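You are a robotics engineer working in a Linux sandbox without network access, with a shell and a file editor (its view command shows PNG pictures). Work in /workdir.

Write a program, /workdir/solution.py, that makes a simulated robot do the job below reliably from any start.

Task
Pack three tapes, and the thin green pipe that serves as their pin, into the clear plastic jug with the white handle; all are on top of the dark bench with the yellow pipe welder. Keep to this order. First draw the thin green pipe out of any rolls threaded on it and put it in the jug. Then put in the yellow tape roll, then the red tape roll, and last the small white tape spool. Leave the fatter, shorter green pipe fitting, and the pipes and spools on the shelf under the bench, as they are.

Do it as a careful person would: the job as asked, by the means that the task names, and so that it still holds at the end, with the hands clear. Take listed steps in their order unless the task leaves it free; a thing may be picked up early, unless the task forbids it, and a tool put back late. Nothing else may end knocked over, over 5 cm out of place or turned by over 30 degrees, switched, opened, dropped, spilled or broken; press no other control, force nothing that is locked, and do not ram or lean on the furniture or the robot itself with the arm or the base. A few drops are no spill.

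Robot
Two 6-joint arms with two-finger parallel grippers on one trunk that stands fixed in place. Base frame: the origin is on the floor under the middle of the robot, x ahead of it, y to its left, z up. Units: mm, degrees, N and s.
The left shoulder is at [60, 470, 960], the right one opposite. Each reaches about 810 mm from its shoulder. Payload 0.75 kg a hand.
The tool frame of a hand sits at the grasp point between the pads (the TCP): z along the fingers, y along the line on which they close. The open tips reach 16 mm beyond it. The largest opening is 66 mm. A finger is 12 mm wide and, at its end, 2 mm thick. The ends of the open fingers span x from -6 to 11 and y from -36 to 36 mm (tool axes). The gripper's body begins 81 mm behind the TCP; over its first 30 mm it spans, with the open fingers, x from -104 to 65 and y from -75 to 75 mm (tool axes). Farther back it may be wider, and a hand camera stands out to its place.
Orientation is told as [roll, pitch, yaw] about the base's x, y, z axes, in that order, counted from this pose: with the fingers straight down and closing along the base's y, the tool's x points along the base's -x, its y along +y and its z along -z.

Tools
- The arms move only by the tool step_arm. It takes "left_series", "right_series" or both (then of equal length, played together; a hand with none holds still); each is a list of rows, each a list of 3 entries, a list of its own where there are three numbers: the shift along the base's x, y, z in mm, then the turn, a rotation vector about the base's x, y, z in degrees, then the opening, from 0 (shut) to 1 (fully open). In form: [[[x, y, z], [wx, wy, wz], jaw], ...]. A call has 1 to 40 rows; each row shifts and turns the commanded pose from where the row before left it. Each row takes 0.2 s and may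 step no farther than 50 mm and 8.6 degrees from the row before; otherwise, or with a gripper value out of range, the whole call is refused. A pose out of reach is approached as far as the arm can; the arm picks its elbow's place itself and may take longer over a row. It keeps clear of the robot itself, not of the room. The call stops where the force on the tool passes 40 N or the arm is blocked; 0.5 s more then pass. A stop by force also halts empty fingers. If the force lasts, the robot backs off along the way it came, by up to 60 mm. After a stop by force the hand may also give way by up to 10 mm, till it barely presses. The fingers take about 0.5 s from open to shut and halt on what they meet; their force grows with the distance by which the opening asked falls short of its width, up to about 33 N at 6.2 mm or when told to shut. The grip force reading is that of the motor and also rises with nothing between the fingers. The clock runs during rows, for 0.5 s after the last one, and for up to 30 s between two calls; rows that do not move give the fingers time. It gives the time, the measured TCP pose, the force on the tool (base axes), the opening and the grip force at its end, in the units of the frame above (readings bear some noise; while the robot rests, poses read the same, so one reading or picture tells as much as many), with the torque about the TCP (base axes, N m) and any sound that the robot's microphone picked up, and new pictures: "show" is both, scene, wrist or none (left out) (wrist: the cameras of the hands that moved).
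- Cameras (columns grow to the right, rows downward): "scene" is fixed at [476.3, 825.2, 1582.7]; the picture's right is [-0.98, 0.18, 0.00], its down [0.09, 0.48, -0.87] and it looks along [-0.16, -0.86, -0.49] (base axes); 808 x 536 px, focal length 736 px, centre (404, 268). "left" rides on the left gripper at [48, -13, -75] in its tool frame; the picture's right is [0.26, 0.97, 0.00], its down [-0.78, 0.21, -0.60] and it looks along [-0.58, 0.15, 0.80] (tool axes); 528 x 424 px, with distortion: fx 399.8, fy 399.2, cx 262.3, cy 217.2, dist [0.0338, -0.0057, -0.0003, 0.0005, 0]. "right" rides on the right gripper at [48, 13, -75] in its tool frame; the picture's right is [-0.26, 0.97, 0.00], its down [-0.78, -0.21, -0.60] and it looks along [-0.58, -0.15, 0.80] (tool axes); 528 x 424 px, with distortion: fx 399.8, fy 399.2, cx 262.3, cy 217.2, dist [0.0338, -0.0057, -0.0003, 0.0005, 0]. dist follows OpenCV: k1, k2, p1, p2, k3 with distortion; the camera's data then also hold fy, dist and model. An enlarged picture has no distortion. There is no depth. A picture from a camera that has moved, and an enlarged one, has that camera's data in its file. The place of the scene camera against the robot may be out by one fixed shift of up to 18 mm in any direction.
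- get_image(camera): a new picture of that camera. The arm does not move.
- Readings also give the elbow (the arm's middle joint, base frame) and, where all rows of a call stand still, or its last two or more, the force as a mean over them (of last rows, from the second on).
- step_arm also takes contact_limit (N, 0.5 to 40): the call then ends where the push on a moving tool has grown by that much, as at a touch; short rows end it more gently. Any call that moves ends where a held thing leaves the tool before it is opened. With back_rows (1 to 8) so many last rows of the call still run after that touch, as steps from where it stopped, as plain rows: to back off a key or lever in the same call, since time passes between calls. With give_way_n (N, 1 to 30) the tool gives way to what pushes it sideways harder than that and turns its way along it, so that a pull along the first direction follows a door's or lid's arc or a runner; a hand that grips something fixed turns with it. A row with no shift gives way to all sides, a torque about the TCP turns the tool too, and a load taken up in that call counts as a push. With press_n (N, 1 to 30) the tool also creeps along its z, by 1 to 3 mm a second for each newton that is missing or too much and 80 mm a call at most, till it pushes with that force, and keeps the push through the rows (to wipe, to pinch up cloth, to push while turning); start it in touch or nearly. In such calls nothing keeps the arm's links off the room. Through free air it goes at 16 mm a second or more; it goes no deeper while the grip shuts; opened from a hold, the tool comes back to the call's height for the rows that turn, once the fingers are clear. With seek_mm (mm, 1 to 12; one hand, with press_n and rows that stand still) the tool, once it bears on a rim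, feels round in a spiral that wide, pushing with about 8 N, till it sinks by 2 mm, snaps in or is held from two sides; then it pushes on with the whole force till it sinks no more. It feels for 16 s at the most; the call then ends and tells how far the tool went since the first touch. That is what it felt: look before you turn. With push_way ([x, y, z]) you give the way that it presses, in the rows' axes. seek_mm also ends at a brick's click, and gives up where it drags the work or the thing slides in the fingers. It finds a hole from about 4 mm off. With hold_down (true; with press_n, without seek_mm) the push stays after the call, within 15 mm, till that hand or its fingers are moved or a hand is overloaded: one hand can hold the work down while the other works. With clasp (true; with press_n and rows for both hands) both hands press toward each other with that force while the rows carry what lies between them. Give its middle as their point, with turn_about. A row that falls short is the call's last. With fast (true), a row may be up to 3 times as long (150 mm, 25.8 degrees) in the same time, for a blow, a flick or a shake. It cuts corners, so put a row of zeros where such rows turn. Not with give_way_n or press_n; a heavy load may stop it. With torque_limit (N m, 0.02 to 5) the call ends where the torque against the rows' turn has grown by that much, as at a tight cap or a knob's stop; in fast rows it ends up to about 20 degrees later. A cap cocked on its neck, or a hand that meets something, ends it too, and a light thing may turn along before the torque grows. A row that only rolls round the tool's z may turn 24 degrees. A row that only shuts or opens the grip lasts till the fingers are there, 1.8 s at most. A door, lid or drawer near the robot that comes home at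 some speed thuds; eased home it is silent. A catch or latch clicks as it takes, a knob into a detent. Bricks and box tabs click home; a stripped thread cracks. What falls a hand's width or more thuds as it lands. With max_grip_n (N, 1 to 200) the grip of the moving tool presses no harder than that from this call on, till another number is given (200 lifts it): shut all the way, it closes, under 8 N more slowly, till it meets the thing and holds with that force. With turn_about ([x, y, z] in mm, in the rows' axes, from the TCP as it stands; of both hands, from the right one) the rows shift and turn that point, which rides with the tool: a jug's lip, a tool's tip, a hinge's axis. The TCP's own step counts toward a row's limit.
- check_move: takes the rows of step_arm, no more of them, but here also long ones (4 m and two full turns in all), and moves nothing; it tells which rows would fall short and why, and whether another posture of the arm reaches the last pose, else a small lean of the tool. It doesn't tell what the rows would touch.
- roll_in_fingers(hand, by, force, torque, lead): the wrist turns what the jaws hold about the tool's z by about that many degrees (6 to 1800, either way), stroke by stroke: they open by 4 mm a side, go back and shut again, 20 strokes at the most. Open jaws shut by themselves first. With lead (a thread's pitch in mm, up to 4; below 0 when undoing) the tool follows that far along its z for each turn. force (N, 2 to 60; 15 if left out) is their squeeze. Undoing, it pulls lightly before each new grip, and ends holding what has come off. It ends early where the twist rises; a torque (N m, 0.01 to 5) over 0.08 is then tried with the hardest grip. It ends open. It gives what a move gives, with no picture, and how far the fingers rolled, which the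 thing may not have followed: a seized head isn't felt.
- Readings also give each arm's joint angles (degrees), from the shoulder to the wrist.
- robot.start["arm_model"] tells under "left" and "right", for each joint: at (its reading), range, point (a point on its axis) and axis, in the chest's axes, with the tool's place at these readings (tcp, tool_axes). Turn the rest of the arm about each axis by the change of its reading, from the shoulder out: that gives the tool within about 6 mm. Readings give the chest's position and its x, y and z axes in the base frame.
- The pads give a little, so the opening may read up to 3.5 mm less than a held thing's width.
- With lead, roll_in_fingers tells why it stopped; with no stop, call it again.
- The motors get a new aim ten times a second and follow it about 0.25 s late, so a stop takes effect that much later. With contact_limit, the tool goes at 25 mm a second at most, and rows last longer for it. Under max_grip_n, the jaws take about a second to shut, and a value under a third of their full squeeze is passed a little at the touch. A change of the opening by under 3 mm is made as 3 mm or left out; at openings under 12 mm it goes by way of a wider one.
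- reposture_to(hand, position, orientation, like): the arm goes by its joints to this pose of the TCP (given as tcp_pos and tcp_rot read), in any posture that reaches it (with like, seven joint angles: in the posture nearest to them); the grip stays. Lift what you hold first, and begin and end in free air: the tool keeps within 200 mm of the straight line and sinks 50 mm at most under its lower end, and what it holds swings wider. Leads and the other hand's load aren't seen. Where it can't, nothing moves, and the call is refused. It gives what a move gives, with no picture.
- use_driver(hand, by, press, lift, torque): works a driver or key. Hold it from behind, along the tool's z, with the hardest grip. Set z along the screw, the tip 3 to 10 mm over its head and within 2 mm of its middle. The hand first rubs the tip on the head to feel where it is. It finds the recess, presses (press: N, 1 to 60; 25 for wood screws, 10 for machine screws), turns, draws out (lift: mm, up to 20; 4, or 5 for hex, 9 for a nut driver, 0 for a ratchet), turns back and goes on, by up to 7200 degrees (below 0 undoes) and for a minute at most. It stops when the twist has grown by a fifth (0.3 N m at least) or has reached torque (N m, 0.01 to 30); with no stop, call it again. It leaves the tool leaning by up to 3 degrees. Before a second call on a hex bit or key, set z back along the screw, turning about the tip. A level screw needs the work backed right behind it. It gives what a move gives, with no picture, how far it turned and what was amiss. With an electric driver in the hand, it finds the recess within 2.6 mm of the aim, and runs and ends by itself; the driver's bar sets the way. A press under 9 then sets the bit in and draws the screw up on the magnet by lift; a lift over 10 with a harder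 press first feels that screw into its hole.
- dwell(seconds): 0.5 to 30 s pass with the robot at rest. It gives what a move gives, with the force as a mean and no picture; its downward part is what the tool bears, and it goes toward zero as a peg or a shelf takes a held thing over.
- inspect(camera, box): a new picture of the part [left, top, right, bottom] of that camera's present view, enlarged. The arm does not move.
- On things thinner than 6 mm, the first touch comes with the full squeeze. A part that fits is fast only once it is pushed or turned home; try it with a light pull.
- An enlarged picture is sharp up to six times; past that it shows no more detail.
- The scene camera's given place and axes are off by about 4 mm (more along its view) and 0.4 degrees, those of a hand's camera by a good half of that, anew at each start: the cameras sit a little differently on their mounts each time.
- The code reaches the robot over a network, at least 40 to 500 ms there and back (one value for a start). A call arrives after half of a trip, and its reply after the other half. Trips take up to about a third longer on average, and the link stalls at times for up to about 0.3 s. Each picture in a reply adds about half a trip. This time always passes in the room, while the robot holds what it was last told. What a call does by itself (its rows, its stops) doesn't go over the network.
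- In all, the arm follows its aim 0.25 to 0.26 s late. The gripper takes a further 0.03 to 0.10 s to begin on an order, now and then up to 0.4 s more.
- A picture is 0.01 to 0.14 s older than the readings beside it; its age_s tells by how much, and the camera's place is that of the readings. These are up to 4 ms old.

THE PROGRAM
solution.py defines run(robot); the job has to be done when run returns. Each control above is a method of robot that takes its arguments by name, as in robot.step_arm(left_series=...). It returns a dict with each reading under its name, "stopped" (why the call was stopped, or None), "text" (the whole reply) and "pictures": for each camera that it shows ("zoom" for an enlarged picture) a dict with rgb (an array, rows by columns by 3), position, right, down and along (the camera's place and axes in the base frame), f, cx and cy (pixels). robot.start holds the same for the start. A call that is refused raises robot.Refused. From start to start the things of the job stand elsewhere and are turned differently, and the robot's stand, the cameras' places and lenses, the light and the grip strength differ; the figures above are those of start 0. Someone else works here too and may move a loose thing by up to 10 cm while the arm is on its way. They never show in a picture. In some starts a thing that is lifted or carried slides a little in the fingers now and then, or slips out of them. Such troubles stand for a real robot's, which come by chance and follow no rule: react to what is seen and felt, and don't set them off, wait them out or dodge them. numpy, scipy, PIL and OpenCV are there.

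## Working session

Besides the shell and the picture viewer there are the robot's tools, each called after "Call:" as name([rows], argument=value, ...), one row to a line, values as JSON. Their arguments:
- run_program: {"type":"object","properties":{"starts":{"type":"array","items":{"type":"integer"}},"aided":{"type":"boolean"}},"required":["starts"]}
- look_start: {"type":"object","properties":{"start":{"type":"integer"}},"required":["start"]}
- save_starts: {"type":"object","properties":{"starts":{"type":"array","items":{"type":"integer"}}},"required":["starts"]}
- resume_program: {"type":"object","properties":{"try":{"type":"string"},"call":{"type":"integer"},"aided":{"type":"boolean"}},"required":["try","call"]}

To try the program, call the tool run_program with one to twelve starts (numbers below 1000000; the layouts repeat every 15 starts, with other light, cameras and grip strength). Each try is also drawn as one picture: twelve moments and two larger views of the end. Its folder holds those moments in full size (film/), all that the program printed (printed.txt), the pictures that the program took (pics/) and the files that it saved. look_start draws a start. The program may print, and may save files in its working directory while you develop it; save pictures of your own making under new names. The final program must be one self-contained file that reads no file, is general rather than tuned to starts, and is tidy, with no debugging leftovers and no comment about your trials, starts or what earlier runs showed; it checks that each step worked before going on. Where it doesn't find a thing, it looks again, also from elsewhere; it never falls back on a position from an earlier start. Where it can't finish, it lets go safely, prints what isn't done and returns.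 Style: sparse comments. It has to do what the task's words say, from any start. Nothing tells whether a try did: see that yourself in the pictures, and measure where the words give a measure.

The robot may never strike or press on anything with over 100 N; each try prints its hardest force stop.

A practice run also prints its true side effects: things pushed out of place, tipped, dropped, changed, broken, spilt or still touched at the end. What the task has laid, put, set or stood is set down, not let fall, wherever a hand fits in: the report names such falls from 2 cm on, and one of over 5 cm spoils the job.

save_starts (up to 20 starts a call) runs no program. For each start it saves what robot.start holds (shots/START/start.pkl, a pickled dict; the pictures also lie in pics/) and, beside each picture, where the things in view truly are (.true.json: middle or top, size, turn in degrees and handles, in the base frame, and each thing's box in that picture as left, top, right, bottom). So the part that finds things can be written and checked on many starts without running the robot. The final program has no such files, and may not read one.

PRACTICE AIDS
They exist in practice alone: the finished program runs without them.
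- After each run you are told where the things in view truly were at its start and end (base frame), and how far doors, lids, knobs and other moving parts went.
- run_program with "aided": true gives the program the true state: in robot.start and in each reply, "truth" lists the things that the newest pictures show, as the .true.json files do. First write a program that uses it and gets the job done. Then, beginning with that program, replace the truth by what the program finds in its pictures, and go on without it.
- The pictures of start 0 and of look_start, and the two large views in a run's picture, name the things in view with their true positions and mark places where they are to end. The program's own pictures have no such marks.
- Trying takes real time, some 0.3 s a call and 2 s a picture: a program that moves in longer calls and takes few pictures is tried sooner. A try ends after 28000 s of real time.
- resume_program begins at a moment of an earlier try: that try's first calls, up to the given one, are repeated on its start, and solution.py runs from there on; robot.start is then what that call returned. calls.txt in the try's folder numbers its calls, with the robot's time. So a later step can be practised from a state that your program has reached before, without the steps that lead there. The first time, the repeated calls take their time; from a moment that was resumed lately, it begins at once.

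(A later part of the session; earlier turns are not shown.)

```bash
cd /workdir && cat src/g_job.py
```

```text
class Job:
    def __init__(self, robot):
        self.world = World(robot)
        self.arms = list(self.world.arms.values())
        self.setbacks, self.chance, self.taken = 0, np.random.default_rng(0), None

    def at(self, name):
        return self.world.pose[name][0]

    def choose(self, arm, costs):
        """The index of the cheapest pose. After setbacks the choice is varied, so that the same one is not made again."""
        if not np.isfinite(costs.min()):
            raise Setback(f"the {arm.side} hand finds no pose that is free and within reach")
        return (costs + 0.4 * min(self.setbacks, 4) * self.chance.random(len(costs))).argmin()

    def best(self, arm, poses, brush=(), ignore=()):
        k = self.choose(arm, poses.rated(arm, brush, ignore))
        return poses.p[k], poses.R[k]

    def way_in(self, arm, poses, ignore):
        """A pose at a thing, and the step back from it to where the hand's camera sees the thing ahead."""
        costs = poses.rated(arm, ("bench",) + ORDER, ignore)
        k, rise, away = grid(np.argsort(costs)[:12], [0, 0.3, 0.8, 2, 9], [52, 40])
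        p, R = poses.p[k], poses.R[k]
        backs = away[:, None] * unit(rise[:, None] * UP - R[:, :, 2])
        costs = costs[k] + abs(np.log(rise + 0.7)) / 2 + (52 - away) / 20 + over(-dot(backs, R[:, :, 0]), 13, 5)
        k = self.choose(arm, costs + arm.rate(p + backs, R, poses.opening, ("bench",) + ORDER, ignore))
        return p[k], R[k], backs[k]

    def watch(self, arm, target, turn=0, claims=()):
        """Brings a hand's camera to bear on a point, clear of the poses that the other hand is to take."""
        other, poses = self.world.other(arm), lookouts(arm, target, turn)
        points = placed(np.vstack(arm.points(66)), poses.p, poses.R)
        for pose in claims:
            poses.cost += crowding(other.whole_distance(points, pose).min(1) - 25)
        p, R = self.best(arm, poses)
        if length(p - arm.pose()[0]) > 25 or arm.jaw < 66:
            arm.travel(p, R, jaw=66)

    def make_room(self, arm, claims, target):
        raised = [(p + 90 * UP, arm.within_reach(p + 90 * UP, R)) for p, R in claims if p[2] < self.world.bench + 130]
        self.watch(self.world.other(arm), target, 0, claims + raised)

    def haunts(self, name):
        """Where to look for a thing, and how far to swing the view round."""
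        known = self.world.pose.get(name)
        if known:
            yield known[0], 0
        hint = self.world.hint(name)
        if hint is not None:
            yield hint, 0
        for turn in (40, -40) if known else ():
            yield known[0], turn
        for (x, turn), y in itertools.product(((0, 0), (-50, 35), (60, -35)), (0, 130, -130, -260, 260, -400)):
            yield self.world.middle() + [x, y, 0], turn

    def glance(self, arm, name, target, turn):
        with contextlib.suppress(Setback):
            self.watch(arm, target, turn)
        wanted = [name] + [other for other in ("fitting", "pipe") if other in self.world.lost]
        return name in self.world.look(arm, **dict.fromkeys(wanted, (target, 230)))

    def find(self, name):
        free = [arm for arm in self.arms if not arm.load]
        for target, turn in self.haunts(name):
            arms = sorted(free, key=lambda arm: length(target - arm.shoulder))
            for arm in arms[:2 if name in self.world.pose else 1]:
                if self.glance(arm, name, target, turn):
                    for swing in (turn + 25, turn - 25):
                        if name in self.world.lost:
                            self.glance(arm, name, self.at(name), swing)
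                    if name not in self.world.lost:
                        return
        raise Unfinished(f"the {name} one is nowhere to be seen")

    def approach(self, arm, names, choices, ignore=()):
        """Brings the hand to one of the poses at a thing, in a straight line and by the hand's own camera."""
        world, name = self.world, names[0]
        for _ in range(4):
            poses, planned = choices(), self.at(name)
            p, R, back = self.way_in(arm, poses, ignore)
            arm.travel(p + back, R, jaw=poses.opening)
            back, offset, seen = unit(back), p - planned, set()
            if world.other(arm).aloft():
                world.check(arm)
            seen.update(world.look(arm))
            if name not in world.lost and length(self.at(name) - planned) < 14:
                planned = self.at(name)
                arm.settle(planned + offset + 24 * back, R, 2.5, 3)
                seen.update(world.look(arm))
                if seen & set(names) and name not in world.lost and length(self.at(name) - planned) < 8:
                    arm.glide(self.at(name) + offset + 11 * back, R, 6)
                    arm.settle(self.at(name) + offset, R, 2, 2)
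                    return
                arm.shift(40 * back)
            if name in world.lost or not seen & set(names):
                world.lose(name)
                break
        raise Setback(f"the {name} one is not where it was seen")

    def pick(self, arm, name, choices, ignore=()):
        self.approach(arm, [name], choices, ignore)
        arm.grip(0)
        self.world.touch([name], 4, 3)
        if arm.read("gripper_width") < 8:
            raise Setback(f"the fingers missed the {name} one")
        arm.load, self.taken = {name: held(*arm.pose(), self.world.pose[name])}, self.world.pose[name][1]

    def let_go(self, arm, opening):
        for name, hold in arm.load.items():
            self.world.place(name, carried(*arm.pose(), hold), 6, 5)
        arm.load = {}
        arm.grip(opening)

    def team(self):
        """The arm that is to pull the pipe, and the cost of the work where the stack stands."""
        costs = [teamwork(arm, self.world.other(arm), np.zeros((1, 3))).min() for arm in self.arms]
        return self.arms[np.argmin(costs)], min(costs)

    def better_places(self, cost):
        """Places where both hands can work on the stack at less than some cost, with their costs."""
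        world, here = self.world, self.at("pipe")
        shifts = world.spots(here) - here
        gaps = world.distance_to("jug")(here + np.linspace(0, 1, 12)[:, None, None] * shifts)
        costs = 2 + length(shifts) / 200 + 3 * (gaps.min(0) < min(45, gaps[0, 0] - 1)) + over(gaps[-1], 80, -20)
        costs += np.min([teamwork(arm, world.other(arm), shifts).min((1, 2)) for arm in self.arms], 0)
        best = np.argsort(costs)[:min(8, (costs < cost).sum())]
        return here + shifts[best], costs[best]

    def set_down(self, arm, places, costs):
        """Stands what a hand holds on the best of some places."""
        world, name = self.world, next(iter(arm.load))
        for height in (22, 8):
            world.look(arm)
            hold = arm.load[name]
            axes = erect(hold, arm.pose()[1] @ hold[1]) if len(arm.load) > 1 else self.taken
            p, R = self.best(arm, landings(world, name, hold, axes, places, costs), ("bench",))
            arm.travel(p + height * UP, R, ("bench",))
            costs = costs + length((places - carried(p, R, hold)[0])[:, :2]) / 3
        arm.settle(p - 2 * UP, R, 2.5, 2)
        self.let_go(arm, min(arm.read("gripper_width") + 22, 66))
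        arm.shift(45 * UP)
        world.look(arm)

    def move_stack(self, places, costs):
        """Carries the pipe with its rolls to another place on the bench and stands it up there."""
        world, rolls, unseen = self.world, self.world.threaded(), ORDER + ("arm",)

        def ends(p, R):
            hold = held(p, R, world.pose["pipe"])
            return landings(world, "pipe", hold, erect(hold, world.pose["pipe"][1]), places, costs)

        def choices(arm):
            poses, least = grasps(world, "pipe"), np.inf
            here, there = poses.rated(arm, ("bench",) + ORDER, ("arm",)), np.full(len(poses.p), np.inf)
            for k in np.argsort(here)[:np.isfinite(here).sum()]:
                if here[k] + costs.min() < least + 1:
                    there[k] = ends(poses.p[k], poses.R[k]).rated(arm, ("bench",), unseen).min()
                    least = min(least, here[k] + there[k])
            poses.cost = poses.cost + there
            return poses

        arm = min(self.arms, key=lambda arm: choices(arm).rated(arm, ("bench",) + ORDER, ("arm",)).min())
        grasp = self.best(arm, choices(arm), ("bench",) + ORDER, ("arm",))
        end = self.best(arm, ends(*grasp), ("bench",), unseen)
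        self.make_room(arm, [grasp, end], self.at("jug"))
        self.pick(arm, "pipe", lambda: choices(arm))
        arm.load.update({name: held(*arm.pose(), world.pose[name]) for name in rolls})
        arm.shift(18 * UP, 4)
        self.set_down(arm, places, costs)

    def draw_pipe(self, puller, holder):
        """One hand holds the rolls down while the other pulls."""
        world, top, here = self.world, self.world.threaded()[0], np.zeros((1, 3))

        def fork_choices():
            poses = forks(world)
            poses.cost = teamwork(puller, holder, here)[0].min(1)
            return poses

        def pull_choices():
            poses, (p, R) = grasps(world, "pipe"), holder.pose()
            poses.cost = teamwork(puller, holder, here, Poses(p[None], R[None], holder.jaw, 0))[0, 0]
            return poses

        self.make_room(holder, [self.best(holder, fork_choices(), ("bench",) + ORDER, ("arm",))], (self.at("pipe") + self.at("jug")) / 2)
        self.approach(holder, [top, "pipe"], fork_choices)
        rest = holder.pose()
        holder.bear(-8 * UP, rest)
        self.pick(puller, "pipe", pull_choices, ("arm",))
        start, rolls = puller.pose(), world.threaded()
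        riders = {name: held(*start, world.pose[name]) for name in rolls}
        try:
            self.pull(puller, holder, rest)
        except Setback:
            with contextlib.suppress(Setback):
                holder.relax()
                puller.relax()
                if puller.load:
                    puller.settle(*start, 4, 2)
            self.let_go(puller, 38)
            world.touch(rolls, 6, 5)
            raise
        puller.shift(unit((start[0] - rest[0] - 60 * start[1][:, 2]) * [1, 1, 0]) * 60 + 15 * UP, 15)
        holder.relax()
        holder.shift(25 * UP)
        holder.shift(-30 * rest[1][:, 2])
        world.touch(rolls, 4, 3)
        if top not in world.look(holder) and not any(self.glance(holder, top, self.at(top), turn) for turn in (0, -35)):
            puller.load.update(riders)
            raise Setback("the rolls came along with the pipe")

    def pull(self, puller, holder, rest):
        """The pull grows in steps until the pipe comes free. The holder presses harder only if the rolls begin to rise.
        Friction in the joints can pass for force and stop a move, so after a stop the forces are built up anew."""
        (start, axes), way = puller.pose(), upward(self.world.pose["pipe"][1])[:, 2]
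        level_of_rolls = holder.pose()[0][2]

        def risen():
            if abs(holder.pose()[0][2] - level_of_rolls) > 12:
                raise Setback("the rolls did not stay down")
            return (puller.pose()[0] - start) @ way

        for press in (7, 14, 12, 10):
            with contextlib.suppress(Stop):
                holder.bear(-press * UP, rest)
                for more in (8, 4, 4, 4, 4, 4, 4, 4, 4):
                    if risen() > 21:
                        break
                    if holder.pose()[0][2] > level_of_rolls + 1.5 and holder.read("wrist_force")[2] < 26:
                        holder.bear(-5 * UP, rest)
                    puller.bear(more * way, (start + risen() * way, axes))
                for lift in (30, 52, 80):
                    if risen() < lift - 8:
                        puller.glide(start + lift * way, axes, 8)
                    if risen() < lift - 22:
                        raise Setback("the pipe did not come free")
                puller.pressing = None
                return
        raise Setback("the pull was stopped again and again")

    def put_in_jug(self, arm, name):
        world, opening = self.world, min(float(arm.read("gripper_width")) + 10, 66)
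        watcher = world.other(arm)
        for _ in range(4):
            world.look(arm)
            planned, hold = self.at("jug"), arm.load[name]
            above, inside = path_into_jug(arm, name, hold, opening)
            self.make_room(arm, [above, inside], planned)
            arm.travel(*above)
            seen = world.look(watcher, jug=(planned, 135)) + world.look(arm)
            if "jug" not in seen or "jug" in world.lost:
                self.find("jug")
            slid = length(placed(SHAPES[name].points, *hold) - placed(SHAPES[name].points, *arm.load[name])).max()
            if length(self.at("jug") - planned) < 12 and slid < 12:
                break
        else:
            raise Setback("the jug does not stay where it was seen")
        (top, axes), (p, R), moved = above, inside, self.at("jug") - planned
        arm.settle(top + moved, axes, 3, 2)
        count = int(length(p - top) / 38) + 1
        for s in np.arange(1, count + 1) / count:
            arm.glide(top + moved + s * (p - top), rotation(s * turn_of(R @ axes.T)) @ axes, 13)
        arm.settle(p + moved, R, 4, 1)
        self.let_go(arm, opening)
        world.lost.add(name)
        arm.send(arm.split(count=2))
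        arm.shift(35 * UP, 15)
        arm.shift(max(top[2] - arm.pose()[0][2], 25) * UP, 15)
        arm.load = {name: hold}
        if name in world.look(arm):
            arm.grip(0)
            raise Setback(f"the {name} one has stayed on a finger")
        arm.load, world.pose[name] = {}, carried(p + moved, R, hold)

    def confirm(self, arm, name):
        """A thing that was let go in the jug counts as packed unless it is seen outside."""
        world, watcher, jug = self.world, self.world.other(arm), self.at("jug")
        if name not in world.look(watcher, **{name: (jug, 50)}):
            self.watch(arm, jug)
            for eye, radius in ((arm, 50), (arm, 200), (watcher, 200)):
                if name in world.lost:
                    world.look(eye, **{name: (jug, radius)})
        return name in world.lost or world.in_jug(name)

    def packer(self, name):
        hold = np.array([0, 23.5, 12]), np.eye(3)
        return min(self.arms, key=lambda arm: grasps(self.world, name).rated_at(np.zeros((1, 3)), arm).min()
                   + 2 * release(arm, "yellow", hold, 24)[0])

    def fetch(self, name):
        """Ends with the thing in a hand, and returns that arm."""
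        world = self.world
        if name == "pipe" and world.threaded():
            if abs(world.pose[world.threaded()[0]][1][2, 2]) < 0.95:
                self.move_stack(*self.free_spots(self.at("pipe"), ORDER))
            arm, cost = self.team()
            if cost > 6 + 2 * self.setbacks:
                places, costs = self.better_places(cost)
                if len(places):
                    self.move_stack(places, costs)
                    arm = self.team()[0]
            self.draw_pipe(arm, world.other(arm))
            return arm
        arm = self.packer(name)
        grasp = self.best(arm, grasps(world, name), ("bench",) + ORDER, ("arm",))
        claims = [grasp]
        with contextlib.suppress(Setback):
            claims += path_into_jug(arm, name, held(*grasp, world.pose[name]), 24)
        self.make_room(arm, claims, self.at("jug"))
        self.pick(arm, name, lambda: grasps(world, name))
        arm.shift(30 * UP)
        return arm

    def free_spots(self, near, carried_along):
        """Places on the bench away from other things, which cost the more the farther they lie from a point."""
        world = self.world
        spots = world.spots(np.r_[near[:2], world.bench + 10])
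        costs = length((spots - near)[:, :2]) / 100
        for name in set(world.loose()) & set(world.pose) - set(carried_along):
            costs += over(world.distance_to(name)(spots), 70, -10)
        best = np.argsort(costs)[:16]
        return spots[best], costs[best]

    def recover(self, keep):
        """Eases off, puts down what cannot be taken on to the jug, and takes the hands away from the things."""
        world = self.world
        for arm in sorted(self.arms, key=lambda arm: -arm.pose()[0][2]):
            with contextlib.suppress(Setback):
                arm.relax()
                if arm.load:
                    name, hold = next(iter(arm.load.items()))
                    if not keep or len(arm.load) > 1 or release(arm, name, hold, 24)[1] is None:
                        self.set_down(arm, *self.free_spots(arm.pose()[0], arm.load))
                elif not arm.aloft():
                    arm.grip(max(arm.jaw, 38))
                    arm.withdraw()

    def pack(self, name):
        world = self.world
        for self.setbacks in range(10):
            try:
                arm = next((arm for arm in self.arms if arm.load), None)
                needed = [thing for thing in ("jug", "yellow" if name == "pipe" else name, name) if thing in world.loose()]
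                for thing in dict.fromkeys(needed if self.setbacks and not arm else ()):
                    self.find(thing)
                for thing in 2 * needed:
                    if thing in world.lost:
                        self.find(thing)
                if not arm and world.in_jug(name):
                    return
                arm = arm or self.fetch(name)
                if len(arm.load) > 1:
                    raise Setback("the rolls are still on the pipe")
                self.put_in_jug(arm, name)
                if self.confirm(arm, name):
                    return
            except Setback:
                self.recover(True)
        raise Unfinished(f"the {name} one could not be got into the jug")

    def run(self):
        try:
            self.find("yellow")
            for name in ORDER:
                self.pack(name)
                self.world.packed.append(name)
        except Unfinished as reason:
            self.recover(False)
            print(f"Not packed: {', '.join(ORDER[len(self.world.packed):])} ({reason}).")


def run(robot):
    Job(robot).run()
```

Call:
run_program(starts=[44,50,49,47,55,58], aided=true)

```text
start 44: the program ran to its end; ended at 260 s after 210 calls; force stops 0; side effects: jug was pushed out of place; picture: runs/016_start44/film.png
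truly, at the start (base frame, mm): short water pipe middle [488.0, -140.0, 915.0], turned -90.0 degrees; plastic jug middle [467.0, 50.0, 935.0], turned 81.0 degrees; insulating tape middle [490.0, -140.0, 904.0], turned 90.0 degrees; insulating tape middle [490.0, -140.0, 885.0], turned 90.0 degrees; thread tape middle [488.0, -140.0, 868.0], turned 90.0 degrees; pipe socket fitting middle [538.0, -300.0, 908.0], turned -90.0 degrees
truly, at the end (base frame, mm): short water pipe middle [501.0, -26.0, 919.0], turned -158.0 degrees; plastic jug middle [504.0, -29.0, 935.0], turned 103.0 degrees; insulating tape middle [511.0, -65.0, 873.0], turned -105.0 degrees; insulating tape middle [511.0, -65.0, 909.0], turned -143.0 degrees; thread tape middle [526.0, -23.0, 890.0], turned -40.0 degrees; pipe socket fitting middle [538.0, -300.0, 908.0], turned -90.0 degrees; pipe welder switch middle [600.0, 75.0, 903.0], turned to -0.0 degrees (shut 0.0, open 50.0); pipe welder middle [658.0, -50.0, 906.0], turned -90.0 degrees
truly, parts that move: pipe welder switch turns from 0 (shut) to 50 (open) degrees: -0 at the start, -0 to -0 on the way, -0 at the end; tile wedges drawer slides from 0 (shut) to 179 (open) mm: 0 at the start, 0 to 0 on the way, 0 at the end

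start 50: the program ran to its end; ended at 255 s after 189 calls; force stops 0; side effects: none; picture: runs/016_start50/film.png
truly, at the start (base frame, mm): short water pipe middle [488.0, -140.0, 915.0], turned -90.0 degrees; plastic jug middle [461.0, 33.0, 935.0], turned 8.0 degrees; insulating tape middle [490.0, -140.0, 904.0], turned 90.0 degrees; insulating tape middle [490.0, -140.0, 885.0], turned 90.0 degrees; thread tape middle [488.0, -140.0, 868.0], turned 90.0 degrees; pipe socket fitting middle [538.0, -300.0, 908.0], turned -90.0 degrees
truly, at the end (base frame, mm): short water pipe middle [509.0, -38.0, 904.0], turned -147.0 degrees; plastic jug middle [528.0, -37.0, 935.0], turned 8.0 degrees; insulating tape middle [533.0, -34.0, 895.0], turned 95.0 degrees; insulating tape middle [487.0, -61.0, 894.0], turned 134.0 degrees; thread tape middle [527.0, -53.0, 927.0], turned 102.0 degrees; pipe socket fitting middle [538.0, -300.0, 908.0], turned -90.0 degrees; pipe welder switch middle [600.0, 75.0, 903.0], turned to -0.0 degrees (shut 0.0, open 50.0); pipe welder middle [658.0, -50.0, 906.0], turned -90.0 degrees
truly, parts that move: tile wedges drawer slides from 0 (shut) to 179 (open) mm: 0 at the start, 0 to 0 on the way, 0 at the end; pipe welder switch turns from 0 (shut) to 50 (open) degrees: -0 at the start, -0 to -0 on the way, -0 at the end; hose seals drawer slides from 0 (shut) to 179 (open) mm: 0 at the start, 0 to 0 on the way, 0 at the end; hot clips drawer slides from 0 (shut) to 179 (open) mm: 0 at the start, 0 to 0 on the way, 0 at the end

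start 49: the program ran to its end; ended at 64 s after 40 calls; force stops 0; side effects: nipple is still touched; picture: runs/016_start49/film.png
truly, at the start (base frame, mm): short water pipe middle [438.0, -190.0, 915.0], turned -90.0 degrees; plastic jug middle [437.0, -55.0, 935.0], turned 94.0 degrees; insulating tape middle [440.0, -190.0, 904.0], turned 90.0 degrees; insulating tape middle [440.0, -190.0, 885.0], turned 90.0 degrees; thread tape middle [438.0, -190.0, 868.0], turned 90.0 degrees; pipe socket fitting middle [488.0, -350.0, 908.0], turned -90.0 degrees; plumbing rag middle [412.0, -549.0, 869.0], its own corners [[411.0, -498.0, 861.0], [408.0, -504.0, 862.0], [387.0, -514.0, 861.0], [375.0, -507.0, 861.0]], 28% lying open
truly, at the end (base frame, mm): short water pipe middle [421.0, 109.0, 931.0], turned -60.0 degrees; plastic jug middle [437.0, -55.0, 935.0], turned 94.0 degrees; insulating tape middle [418.0, 102.0, 920.0], turned 120.0 degrees; insulating tape middle [422.0, 110.0, 901.0], turned 120.0 degrees; thread tape middle [420.0, 109.0, 884.0], turned 120.0 degrees; pipe welder switch middle [550.0, 25.0, 903.0], turned to -0.0 degrees (shut 0.0, open 50.0); pipe welder middle [608.0, -100.0, 906.0], turned -90.0 degrees; pipe welder cord middle [747.0, 106.0, 877.0]; pipe welder plug middle [873.0, 130.0, 970.0], turned -90.0 degrees
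truly, parts that move: pipe welder switch turns from 0 (shut) to 50 (open) degrees: -0 at the start, -0 to -0 on the way, -0 at the end
Not packed: pipe, yellow, red, white (the pipe one could not be got into the jug).

start 47: the program ran to its end; ended at 189 s after 163 calls; force stops 0; side effects: none; picture: runs/016_start47/film.png
truly, at the start (base frame, mm): short water pipe middle [438.0, -140.0, 915.0], turned -90.0 degrees; plastic jug middle [437.0, 53.0, 935.0], turned 156.0 degrees; insulating tape middle [440.0, -140.0, 904.0], turned 90.0 degrees; insulating tape middle [440.0, -140.0, 885.0], turned 90.0 degrees; thread tape middle [438.0, -140.0, 868.0], turned 90.0 degrees; pipe socket fitting middle [488.0, -300.0, 908.0], turned -90.0 degrees
truly, at the end (base frame, mm): short water pipe middle [451.0, 40.0, 904.0], turned -96.0 degrees; plastic jug middle [438.0, 53.0, 935.0], turned 156.0 degrees; insulating tape middle [454.0, 72.0, 895.0], turned 177.0 degrees; insulating tape middle [470.0, 30.0, 912.0], turned 93.0 degrees; thread tape middle [466.0, 67.0, 938.0], turned 135.0 degrees; pipe welder switch middle [550.0, 75.0, 903.0], turned to -0.0 degrees (shut 0.0, open 50.0); pipe welder middle [608.0, -50.0, 906.0], turned -90.0 degrees; pipe welder cord middle [747.0, 156.0, 877.0]
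truly, parts that move: pipe welder switch turns from 0 (shut) to 50 (open) degrees: -0 at the start, -0 to -0 on the way, -0 at the end; test pump lever turns from 0 (shut) to 26 (open) degrees: -0 at the start, -0 to -0 on the way, -0 at the end; hose seals drawer slides from 0 (shut) to 179 (open) mm: 0 at the start, 0 to 0 on the way, 0 at the end

start 55: the program ran to its end; ended at 220 s after 158 calls; force stops 0; side effects: none; picture: runs/016_start55/film.png
truly, at the start (base frame, mm): short water pipe middle [338.0, -140.0, 915.0], turned -90.0 degrees; plastic jug middle [319.0, 196.0, 935.0], turned 94.0 degrees; insulating tape middle [340.0, -140.0, 904.0], turned 90.0 degrees; insulating tape middle [340.0, -140.0, 885.0], turned 90.0 degrees; thread tape middle [338.0, -140.0, 868.0], turned 90.0 degrees; pipe socket fitting middle [388.0, -300.0, 908.0], turned -90.0 degrees; pipe welder middle [508.0, -50.0, 906.0], turned -90.0 degrees; pipe welder switch middle [450.0, 75.0, 903.0], turned to -0.0 degrees (shut 0.0, open 50.0); plumbing rag middle [312.0, -499.0, 869.0], its own corners [[311.0, -448.0, 861.0], [308.0, -454.0, 862.0], [287.0, -464.0, 861.0], [275.0, -457.0, 861.0]], 28% lying open
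truly, at the end (base frame, mm): short water pipe middle [360.0, 186.0, 919.0], turned -45.0 degrees; plastic jug middle [321.0, 197.0, 935.0], turned 91.0 degrees; insulating tape middle [317.0, 188.0, 873.0], turned 121.0 degrees; insulating tape middle [327.0, 159.0, 892.0], turned 119.0 degrees; thread tape middle [306.0, 194.0, 906.0], turned 95.0 degrees; pipe welder switch middle [450.0, 75.0, 903.0], turned to -0.0 degrees (shut 0.0, open 50.0); pipe welder middle [508.0, -50.0, 906.0], turned -90.0 degrees; pipe socket fitting middle [388.0, -300.0, 908.0], turned -90.0 degrees
truly, parts that move: pipe welder switch turns from 0 (shut) to 50 (open) degrees: -0 at the start, -0 to -0 on the way, -0 at the end

start 58: the program ran to its end; ended at 247 s after 188 calls; force stops 0; side effects: none; picture: runs/016_start58/film.png
truly, at the start (base frame, mm): short water pipe middle [488.0, -140.0, 915.0], turned -90.0 degrees; plastic jug middle [479.0, -31.0, 935.0], turned 5.0 degrees; insulating tape middle [490.0, -140.0, 904.0], turned 90.0 degrees; insulating tape middle [490.0, -140.0, 885.0], turned 90.0 degrees; thread tape middle [488.0, -140.0, 868.0], turned 90.0 degrees; pipe socket fitting middle [538.0, -300.0, 908.0], turned -90.0 degrees; plumbing rag middle [462.0, -499.0, 869.0], its own corners [[461.0, -448.0, 861.0], [458.0, -454.0, 862.0], [437.0, -464.0, 861.0], [425.0, -457.0, 861.0]], 28% lying open
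truly, at the end (base frame, mm): short water pipe middle [470.0, -42.0, 907.0], turned -57.0 degrees; plastic jug middle [480.0, -31.0, 935.0], turned 5.0 degrees; insulating tape middle [439.0, -24.0, 894.0], turned 79.0 degrees; insulating tape middle [480.0, -30.0, 939.0], turned 33.0 degrees; thread tape middle [426.0, -38.0, 945.0], turned 118.0 degrees; pipe socket fitting middle [538.0, -300.0, 908.0], turned -90.0 degrees; pipe welder switch middle [600.0, 75.0, 903.0], turned to -0.0 degrees (shut 0.0, open 50.0); pipe welder middle [658.0, -50.0, 906.0], turned -90.0 degrees; plumbing rag middle [462.0, -499.0, 869.0], its own corners [[461.0, -448.0, 861.0], [458.0, -454.0, 862.0], [437.0, -464.0, 861.0], [425.0, -457.0, 861.0]], 28% lying open
truly, parts that move: pipe welder switch turns from 0 (shut) to 50 (open) degrees: -0 at the start, -0 to -0 on the way, -0 at the end; hose seals drawer slides from 0 (shut) to 179 (open) mm: 0 at the start, 0 to 0 on the way, 0 at the end
```

```bash
cd /workdir && cat src/a_base.py src/b_shapes.py src/c_view.py
```

```text
import contextlib
import itertools

import cv2
import numpy as np
from scipy.spatial.transform import Rotation

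ORDER = ("pipe", "yellow", "red", "white")
UP = np.array([0.0, 0.0, 1.0])
FINGERS_DOWN = np.diag([-1.0, 1.0, -1.0])


class Setback(Exception):
    """A step did not work; the job looks again and retries."""


class Stop(Setback):
    """The robot has ended a move early."""


class Unfinished(Exception):
    """The job cannot go on."""


def unit(v):
    v = np.asarray(v, float)
    return v / np.maximum(np.linalg.norm(v, axis=-1, keepdims=True), 1e-9)


def dot(a, b):
    return (a * b).sum(-1)


def rotation(vector):
    return Rotation.from_rotvec(vector, degrees=True).as_matrix()


def turn_of(R):
    return Rotation.from_matrix(R).as_rotvec(degrees=True)


def level(degrees):
    a = np.radians(degrees)
    return np.stack([np.cos(a), np.sin(a), np.zeros_like(a)], -1)


def heading_of(v):
    return np.degrees(np.arctan2(v[..., 1], v[..., 0]))


def frame_along(z):
    z = unit(z)
    x = unit(np.cross(np.where(abs(z[..., 1:2]) < 0.9, [0, 1, 0], [1, 0, 0]), z))
    return np.stack([x, np.cross(z, x), z], -1)


def ramp(x, zero, one):
    return np.clip((x - zero) / (one - zero), 0, 1)


def grid(*axes):
    return [a.ravel() for a in np.meshgrid(*axes, indexing="ij")]


def length(v):
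    return np.linalg.norm(v, axis=-1)


def angle_between(a, b):
    return np.degrees(np.arccos(np.clip(dot(unit(a), unit(b)), -1, 1)))


def within_span(p):
    """Whether one of the hands could get to a place on the bench."""
    return (np.hypot(p[..., 0] - 60, abs(p[..., 1]) - 470) < 730) & (p[..., 0] > 220) & (p[..., 0] < 640) & (abs(p[..., 1]) < 520)


def over(x, start, scale):
    """A cost that sets in where x passes start, in the direction of scale."""
    return np.maximum((x - start) / scale, 0) ** 2


def euler(*angles):
    return Rotation.from_euler("ZYZ", np.stack(np.broadcast_arrays(*angles), -1), degrees=True).as_matrix()


def hand_axes(heading, tilt, spin=0):
    """Tool axes with the fingers leaning from straight down toward a heading."""
    return euler(heading, -np.asarray(tilt), spin) @ FINGERS_DOWN


def placed(points, p, R):
    return p[..., None, :] + points @ np.swapaxes(R, -1, -2)


def held(p, R, pose):
    """A pose in the axes of a hand at p and R."""
    return R.T @ (pose[0] - p), R.T @ pose[1]


def carried(p, R, hold):
    return p + R @ hold[0], R @ hold[1]
def cylinder_distance(q, radius, hole, height):
    r = np.hypot(q[..., 0], q[..., 1])
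    a, b = np.maximum(r - radius, hole - r), abs(q[..., 2]) - height / 2
    return np.hypot(np.maximum(a, 0), np.maximum(b, 0)) + np.minimum(np.maximum(a, b), 0)


def box_points(box, step):
    q = np.stack(grid(*(np.linspace(lo, hi, int((hi - lo) / step) + 2) for lo, hi in box.T)), -1)
    return q[((q == box[0]) | (q == box[1])).any(1)]


def circle(radius, z, step):
    n = max(8, int(2 * np.pi * radius / step))
    out = level(np.arange(n) * 360 / n)
    return radius * out + z * UP, np.cross(UP, out), out, 2 * np.pi * radius / n


def side_lines(eye, low, high, height, step):
    n = max(2, int(height / step))
    t = np.tile((np.arange(n) + 0.5) / n, 2)
    radius = low + (high - low) * (eye[:, 2] / height + 0.5)
    cosine = radius / np.maximum(np.hypot(eye[:, 0], eye[:, 1]), 1e-6)
    half = np.degrees(np.arccos(np.clip(cosine, -1, 1)))
    out = level(heading_of(eye)[:, None] + half[:, None] * np.repeat([-1, 1], n))
    q = (low + (high - low) * t)[:, None] * out + (t[:, None] - 0.5) * height * UP
    return q, unit((high - low) * out + height * UP), out, height / n * (cosine < 1)[:, None]


def join(eye, parts, clear_parts):
    """Outline points, their outward normals across the view, their lengths, and which are of clear plastic."""
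    points, normals, lengths, clear = [], [], [], []
    for k, (q, along, out, ds) in enumerate(parts):
        across = np.cross(along, unit(eye[:, None] - q))
        points.append(np.broadcast_to(q, across.shape))
        normals.append(unit(across) * np.sign(dot(across, out))[..., None])
        lengths.append(ds * length(across))
        clear.append(np.full(across.shape[1], k < clear_parts))
    return np.hstack(points), np.hstack(normals), np.hstack(lengths), np.hstack(clear)


class Ring:
    """A roll, spool or pipe: a hollow cylinder about its own z."""

    def __init__(self, colour, radius, hole, height, core, floors):
        self.colour, self.radius, self.hole, self.height, self.core, self.floors = colour, radius, hole, height, core, floors
        self.mark, self.mark_size = np.zeros(3), radius
        self.points = np.vstack([circle(radius, z, 12)[0] for z in np.linspace(-0.5, 0.5, int(height / 20) + 2) * height])

    def distance(self, q):
        return cylinder_distance(q, self.radius, self.hole, self.height)

    def rest_height(self, R):
        return self.height / 2 * abs(R[..., 2, 2]) + self.radius * length(R[..., 2, :2])

    def stances(self):
        """Ways to stand, the likeliest first: axes, and the heights over the bench of what it may stand on."""
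        slim = self.height > 2 * self.radius
        return [(np.eye(3)[None], self.floors), (euler(np.arange(0, 180, 10), 90, 0), [0, 18] if slim else [0]),
                (euler(*grid(np.arange(0, 360, 20), [30, 50, 72] if slim else [18, 36, 65]), 0), [0])]

    def outline(self, eye, step):
        parts = [side_lines(eye, self.radius, self.radius, self.height, step)]
        for end in (-1, 1):
            q, along, out, ds = circle(self.radius, end * self.height / 2, step)
            cap = end * eye[:, None, 2] > self.height / 2
            wall = dot(out, eye[:, None] - q) > 0
            parts.append((q, along, out + end * UP, ds * (cap != wall)))
        if self.core:
            q, along, out, ds = circle(self.core, 0, step)
            face = np.sign(eye[:, None, 2:]) * self.height / 2 * UP
            facing = (abs(eye[:, 2:]) - self.height / 2) / length(eye)[:, None]
            parts.append((q + face, along, -out, ds * ramp(facing, 0.1, 0.3)))
        return join(eye, parts, 0)


class Jug:
    """A clear, slightly conical beaker with a white handle toward its own x."""

    colour, radius, foot, height, wall, floor, tube = "white", 58.4, 51.0, 150.0, 2.0, 4.0, 6.0
    handle = np.array([[58, 0, 53.8], [83, 0, 53.8], [90, 0, 51], [93, 0, 43], [93, 0, -25],
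                       [90, 0, -33], [83, 0, -36.2], [55, 0, -36.2]], float)
    points = np.vstack([circle(radius, height / 2, 20)[0], circle(foot, -height / 2, 20)[0], handle])
    mark, mark_size, floors = handle[3:5].mean(0), tube, [0]

    def stances(self):
        return [(euler(np.arange(0, 360, 12), 0, 0), self.floors)]

    def rest_height(self, R):
        return self.height / 2 * R[..., 2, 2]

    def distance(self, q):
        lo, hi = self.handle.min(0) - self.tube, self.handle.max(0) + self.tube
        grip = length(q - np.clip(q, [0, lo[1], -self.height / 2], hi))
        return np.minimum(cylinder_distance(q, self.radius, -self.radius, self.height), grip)

    def lowest(self, off_axis, margin):
        """How far over its foot a point can be let down, this far from the axis."""
        wall = (off_axis + margin + self.wall - self.foot) / (self.radius - self.foot) * self.height
        return np.clip(wall, self.floor, self.height + margin)

    def outline(self, eye, step):
        foot, rim = self.foot - self.wall / 2, self.radius - self.wall / 2
        body = [side_lines(eye, foot, rim, self.height, step), circle(rim, self.height / 2, step)]
        q, along, out, ds = circle(foot, -self.height / 2, step)
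        body.append((q, along, out, ds * (dot(out, eye[:, None] - q) > 0)))
        lengths = np.r_[0, np.cumsum(length(np.diff(self.handle, axis=0)))]
        s = np.arange(step / 4, lengths[-1], step / 2)
        line = np.stack([np.interp(s, lengths, c) for c in self.handle.T], -1)
        along = unit(np.gradient(line, axis=0))
        out = unit(np.cross(along, eye[:, None] - line))
        return join(eye, body + [(line + k * self.tube * out, along, k * out, step / 2) for k in (-1, 1)], len(body))


class Fitting(Ring):
    def stances(self):
        return super().stances()[:1]


SHAPES = {"jug": Jug(),
          "yellow": Ring("yellow", 31, 16, 19, 20.3, [0, 17.7, 36]),
          "pipe": Ring("green", 9.9, 6.5, 110, None, [0]),
          "red": Ring("red", 31, 16, 19, 20.3, [0, 17.2, 36]),
          "white": Ring("white", 28, 10, 16.5, 12.5, [0, 19, 38]),
          "fitting": Fitting("green", 20, 12, 24, None, [0, 20, 40, 60, 80])}

# A finger's cross-sections in tool axes: z, least x, greatest x, inner and outer face beyond half the opening.
FINGER = np.array([[16, -2, 9, 0, 2], [0, -6.5, 12, 0.5, 9], [-20, -14, 17, 2.5, 17],
                   [-45, -25, 27, 5, 26], [-55, -26, 28, 6, 27], [-73, -19, 19, 6, 27]], float)
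FINGER_BOXES = [np.array([[a[1], a[3], a[0] - 12], [a[2], a[4], a[0] + 10]]) for a in FINGER[1:5]]
# The right hand's rail, cameras, motor and wrist as boxes in tool axes.
HAND = np.array([[[-22, -75, -96], [22, 75, -73]], [[20, -1, -100], [66, 27, -70]], [[-115, -22, -134], [-20, 22, -92]],
                 [[-38, -38, -135], [32, 38, -96]], [[-32, -34, -225], [32, 34, -135]]], float)


def finger_points(opening, sign, heights, across=2):
    z, u, v = grid(heights, np.linspace(0, 1, across), [0, 1])
    x0, x1, inner, outer = (np.interp(-z, -FINGER[:, 0], c) for c in FINGER.T[1:])
    return np.stack([x0 + u * (x1 - x0), sign * (opening / 2 + inner + v * (outer - inner)), z], -1)
class View:
    """One picture with its colour maps."""

    def __init__(self, picture):
        rgb = picture["rgb"].astype(np.float32)
        self.f, self.centre = picture["f"], np.array([picture["cx"], picture["cy"]], float)
        if picture.get("dist") is not None:
            K = np.array([[self.f, 0, picture["cx"]], [0, picture["fy"], picture["cy"]], [0, 0, 1]])
            square = K.copy()
            square[1, 1] = self.f
            maps = cv2.initUndistortRectifyMap(K, np.array(picture["dist"]), None, square, rgb.shape[1::-1], cv2.CV_32FC1)
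            rgb = cv2.remap(rgb, *maps, cv2.INTER_LINEAR, borderMode=cv2.BORDER_REPLICATE)
        self.eye = np.array(picture["position"], float)
        self.axes = Rotation.from_matrix(np.transpose([picture[k] for k in ("right", "down", "along")])).as_matrix()
        self.told = self.eye, self.axes
        self.rgb = cv2.GaussianBlur(rgb, (0, 0), 0.8)
        hue, sat, val = cv2.split(cv2.cvtColor(self.rgb / 255, cv2.COLOR_RGB2HSV))
        vivid = ramp(val, 0.05, 0.12)
        self.colour = {
            "yellow": ramp(hue, 31, 41) * ramp(hue, 85, 70) * ramp(sat, 0.33, 0.52) * vivid,
            "red": ramp(abs((hue + 178) % 360 - 180), 18, 10) * ramp(sat, 0.42, 0.62) * vivid,
            "green": ramp(hue, 85, 108) * ramp(hue, 180, 163) * ramp(sat, 0.19, 0.35) * vivid,
            "white": np.log(self.rgb.min(2) + 12) / 0.5}
        self.pale = ramp(sat, 0.42, 0.3)
        self.light = np.log(self.rgb.mean(2) + 25)
        self.open = np.zeros(hue.shape, np.float32)
        self.open[2:-2, 2:-2] = 1

    def correct(self, pivot, shift, turn):
        self.eye, self.axes = pivot + shift + turn @ (self.told[0] - pivot), turn @ self.told[1]

    def project(self, points):
        q = (points - self.eye) @ self.axes
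        return self.centre + self.f * q[..., :2] / np.maximum(q[..., 2:], 1)

    def ray(self, uv):
        q = (np.asarray(uv, float) - self.centre) / self.f
        return np.concatenate([q, np.ones_like(q[..., :1])], -1) @ self.axes.T

    def pixel(self, point):
        return np.maximum((point - self.eye) @ self.axes[:, 2], 20) / self.f

    def cover(self, points):
        """Masks a finger. Its place in the picture is known only roughly, so its darkness marks the edge."""
        points, hull, square = points[(points - self.eye) @ self.axes[:, 2] > 8], np.zeros_like(self.open), np.ones((29, 29))
        cv2.fillConvexPoly(hull, cv2.convexHull(np.clip(self.project(points), -9000, 9000).astype(np.int32)), 1)
        dark = self.light < np.median(self.light[hull > 0]) + 0.45
        self.open *= 1 - cv2.dilate(np.maximum(cv2.erode(hull, square), cv2.dilate(hull, square) * dark), square[:5, :5])

    def sample(self, image, points):
        uv = self.project(points).astype(np.float32)
        flat = np.resize(uv, (-(-uv.size // 2048), 1024, 2))
        values = cv2.remap(image, flat, None, cv2.INTER_LINEAR)
        return values.reshape(-1, *image.shape[2:])[:uv.size // 2].reshape(uv.shape[:-1] + image.shape[2:])

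    def colour_step(self, colour, inner, outer):
        step = self.sample(self.colour[colour], inner) - self.sample(self.colour[colour], outer)
        return np.clip(step, 0, 1) * (self.sample(self.pale, inner) if colour == "white" else 1)

    def outline(self, shape, p, R, step):
        q, n, span, clear = shape.outline(np.einsum("nji,nj->ni", R, self.eye - p), step)
        back = R.transpose(0, 2, 1)
        return p[:, None] + q @ back, n @ back, span, clear

    def exposed(self, shape, p, R, others, step):
        """The outline at one pose, and which of its points no other thing hides."""
        q, n, span, clear = self.outline(shape, p[None], R[None], step)
        keep = span[0] > 0
        q, n, span, clear = q[0, keep], n[0, keep], span[0, keep], clear[keep]
        bare = np.ones(len(q), bool)
        sight = q[:, None] + unit(self.eye - q)[:, None] * np.geomspace(3, max(length(self.eye - p) - 40, 10), 36)[:, None]
        for distance in others:
            bare &= distance(sight).min(1) > -0.7
        return q, n, span, clear, bare

    def in_view(self, shape, p, R, others, spread):
        """The least share of the coloured outline that shows, over shifts across the line of sight."""
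        shares = []
        for shift in frame_along(p - self.eye).T[[0, 1, 0, 1]] * spread * np.c_[[1, 1, -1, -1]]:
            q, _, span, clear, bare = self.exposed(shape, p + shift, R, others, 6)
            shares.append((span * bare * self.sample(self.open, q))[~clear].sum() / (span[~clear].sum() + 1e-6))
        return min(shares)

    def score(self, colour, q, n, span, gap):
        seen = span * self.sample(self.open, q + gap * n) * self.sample(self.open, q - gap * n)
        hits = seen * self.colour_step(colour, q - gap * n, q + gap * n)
        return hits.sum(-1) / (0.6 * seen.sum(-1) + 0.4 * span.sum(-1) + 1e-6)

    def scores(self, shape, p, R, gap):
        """How well each of many rough poses matches the picture."""
        scores = []
        for k in range(0, len(p), 2000):
            q, n, span, clear = self.outline(shape, p[k:k + 2000], R[k:k + 2000], 12)
            scores.append(self.score(shape.colour, q[:, ~clear], n[:, ~clear], span[:, ~clear], gap))
        return np.concatenate(scores)

    def blobs(self, shape, points):
        """How much a spot of a shape's colour and size stands out at each point."""
        image, values = self.colour[shape.colour], np.zeros(len(points))
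        sizes = np.exp2(np.log2(shape.mark_size / self.pixel(points)).round())
        for size in np.unique(sizes[sizes < 200]):
            shrink = max(1.0, size / 4)
            small = cv2.resize(image, None, fx=1 / shrink, fy=1 / shrink, interpolation=cv2.INTER_AREA)
            near, wide = (cv2.GaussianBlur(small, (0, 0), k * size / shrink) for k in (0.7, 2.2))
            values[sizes == size] = self.sample(cv2.resize(near - wide, image.shape[::-1]), points[sizes == size])
        return values

    def guesses(self, shape, axes, floors, places, count):
        """The best rough poses over places on the bench, each apart from the others."""
        marks = np.vstack([places + (floor + shape.rest_height(axes).mean() + shape.mark[2]) * UP for floor in floors])
        strength = self.blobs(shape, marks)
        best = np.argsort(-strength)[:min(18000 // len(axes), 5000, (strength > 0.015).sum())]
        if len(best):
            mark, R = grid(best, np.arange(len(axes)))
            rise = shape.rest_height(axes) - shape.rest_height(axes).mean()
            p, R = marks[mark] + rise[R, None] * UP - axes[R] @ shape.mark, axes[R]
            score = self.scores(shape, p, R, max(3.0, 1.5 * self.pixel(marks[best[0]])))
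            for _ in range(count):
                k = score.argmax()
                if score[k] > 0.12:
                    yield p[k], R[k]
                score[length(p - p[k]) < 15] = 0

    def nearby(self, shape, p, R, others, spread):
        """The best match among shifts across the line of sight."""
        q, n, span, clear, bare = self.exposed(shape, p, R, others, 6)
        keep, stride = bare & ~clear, max(1.5, spread / 5)
        if not keep.any():
            return p
        steps = np.arange(-np.ceil(3 * spread / stride), np.ceil(3 * spread / stride) + 1) * stride
        shifts = np.stack(grid(steps, steps, [0]), -1) @ frame_along(p - self.eye).T
        score = self.score(shape.colour, q[keep] + shifts[:, None], n[keep], span[keep], max(stride, 1.5 * self.pixel(p)))
        return p + shifts[(score - 0.012 * (length(shifts) / spread) ** 2).argmax()]

    def edges(self, shape, p, R, reach, others):
        """Edge strength along the normals of a shape's outline."""
        pixel = self.pixel(p)
        q, n, span, clear, bare = self.exposed(shape, p, R, others, max(2.5, 2 * pixel))
        stride = max(0.35 * pixel, reach / 40)
        t = np.arange(-np.ceil(reach / stride), np.ceil(reach / stride) + 1) * stride
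        at = q[:, None] + t[:, None] * n[:, None]
        near, far = max(0.8 * pixel, stride) * n[:, None], max(2 * pixel, 0.9) * n[:, None]
        slope = np.linalg.norm(self.sample(self.rgb, at + near) - self.sample(self.rgb, at - near), axis=-1)
        strength = self.colour_step(shape.colour, at - far, at + far) * ramp(slope, 2, 10)
        if clear.any():
            faint = abs(self.sample(self.light, at + near) - self.sample(self.light, at - near))
            slope[clear] = faint[clear]
            strength[clear] = 0.6 * ramp(faint[clear], 0.008, 0.05)
        peak = np.zeros(slope.shape, bool)
        peak[:, 1:-1] = (slope[:, 1:-1] > slope[:, :-2]) & (slope[:, 1:-1] >= slope[:, 2:])
        free = self.sample(self.open, at + far) * self.sample(self.open, at - far)
        return q, n, t, strength * peak * free, span * bare * free[:, len(t) // 2], span, clear

    def fit(self, shape, p, R, others=(), sway=4.0, reach=6.0):
        """Refines a pose on the picture's edges; sway is the doubt about its tilt in degrees."""
        start, R0, pixel = p, R, self.pixel(p)
        doubt = np.diag(1 / np.square([40, 40, 40, sway, sway, 30]))
        for width in np.geomspace(max(reach, 4 * pixel), max(1.5, 2.5 * pixel), 4):
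            pose = p, R
            q, n, t, strength, seen, span, clear = self.edges(shape, p, R, width, others)
            J = np.hstack([n, np.radians(np.cross(q - p, n))])
            own = np.kron(np.eye(2), R)
            prior, pull = own @ doubt @ own.T, np.r_[start - p, turn_of(R0 @ R.T)]
            change = np.zeros(6)
            for sigma in np.geomspace(width / 1.5, width / 4, 6):
                like = strength ** 2 * np.exp(-0.5 * ((t - (J @ change)[:, None]) / sigma) ** 2)
                mass = like.sum(1)
                weight = seen / 10 * mass / (mass + 0.15) / (0.25 + 0.25 * pixel ** 2)
                information = J.T @ (weight[:, None] * J)
                change = np.linalg.solve(information + prior, J.T @ (weight * (like @ t) / (mass + 1e-9)) + prior @ pull)
            p, R = p + change[:3], rotation(change[3:]) @ R
        miss, close = abs(t - (J @ change)[:, None]), max(0.8, 1.2 * pixel)
        hit = (strength * (miss < close)).max(1, initial=0)
        if clear.any():
            _, _, t, strength, *_ = self.edges(shape, *pose, 8 * close, others)
            hit -= clear * 0.7 * (strength * (abs(t) > 2 * close)).sum(1) / 6
        match = [(hit * seen)[part].sum() / (seen[part].sum() + 1e-6) for part in (~clear, clear)]
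        shown = [seen[part].sum() / (span[part].sum() + 1e-6) for part in (~clear, clear)]
        noise = np.diag(np.repeat([0.4 + pixel ** 2, 0.5], 3))
        noise[:3, :3] += np.outer(p - self.eye, p - self.eye) / 80 ** 2
        return Sighting(p, R, np.linalg.solve(np.eye(6) + information @ noise, information), match, shown, seen[~clear].sum() / pixel)


class Sighting:
    """A fitted pose. Match and shown are shares of the coloured outline, and of the clear one."""

    def __init__(self, p, R, information, match, shown, pixels):
        self.p, self.R, self.information = p, R, information
        self.enough = shown[0] > 0.3 or pixels > 170
        self.shown = np.mean(shown) if shown[1] > 0 else shown[0]
        self.match = match[0]
        if shown[1] > 0:
            self.match = (shown[0] * match[0] + shown[1] * min(2 * match[1], 0.75)) / (shown[0] + shown[1])
        self.evidence = (self.match - 0.3) * self.shown
```

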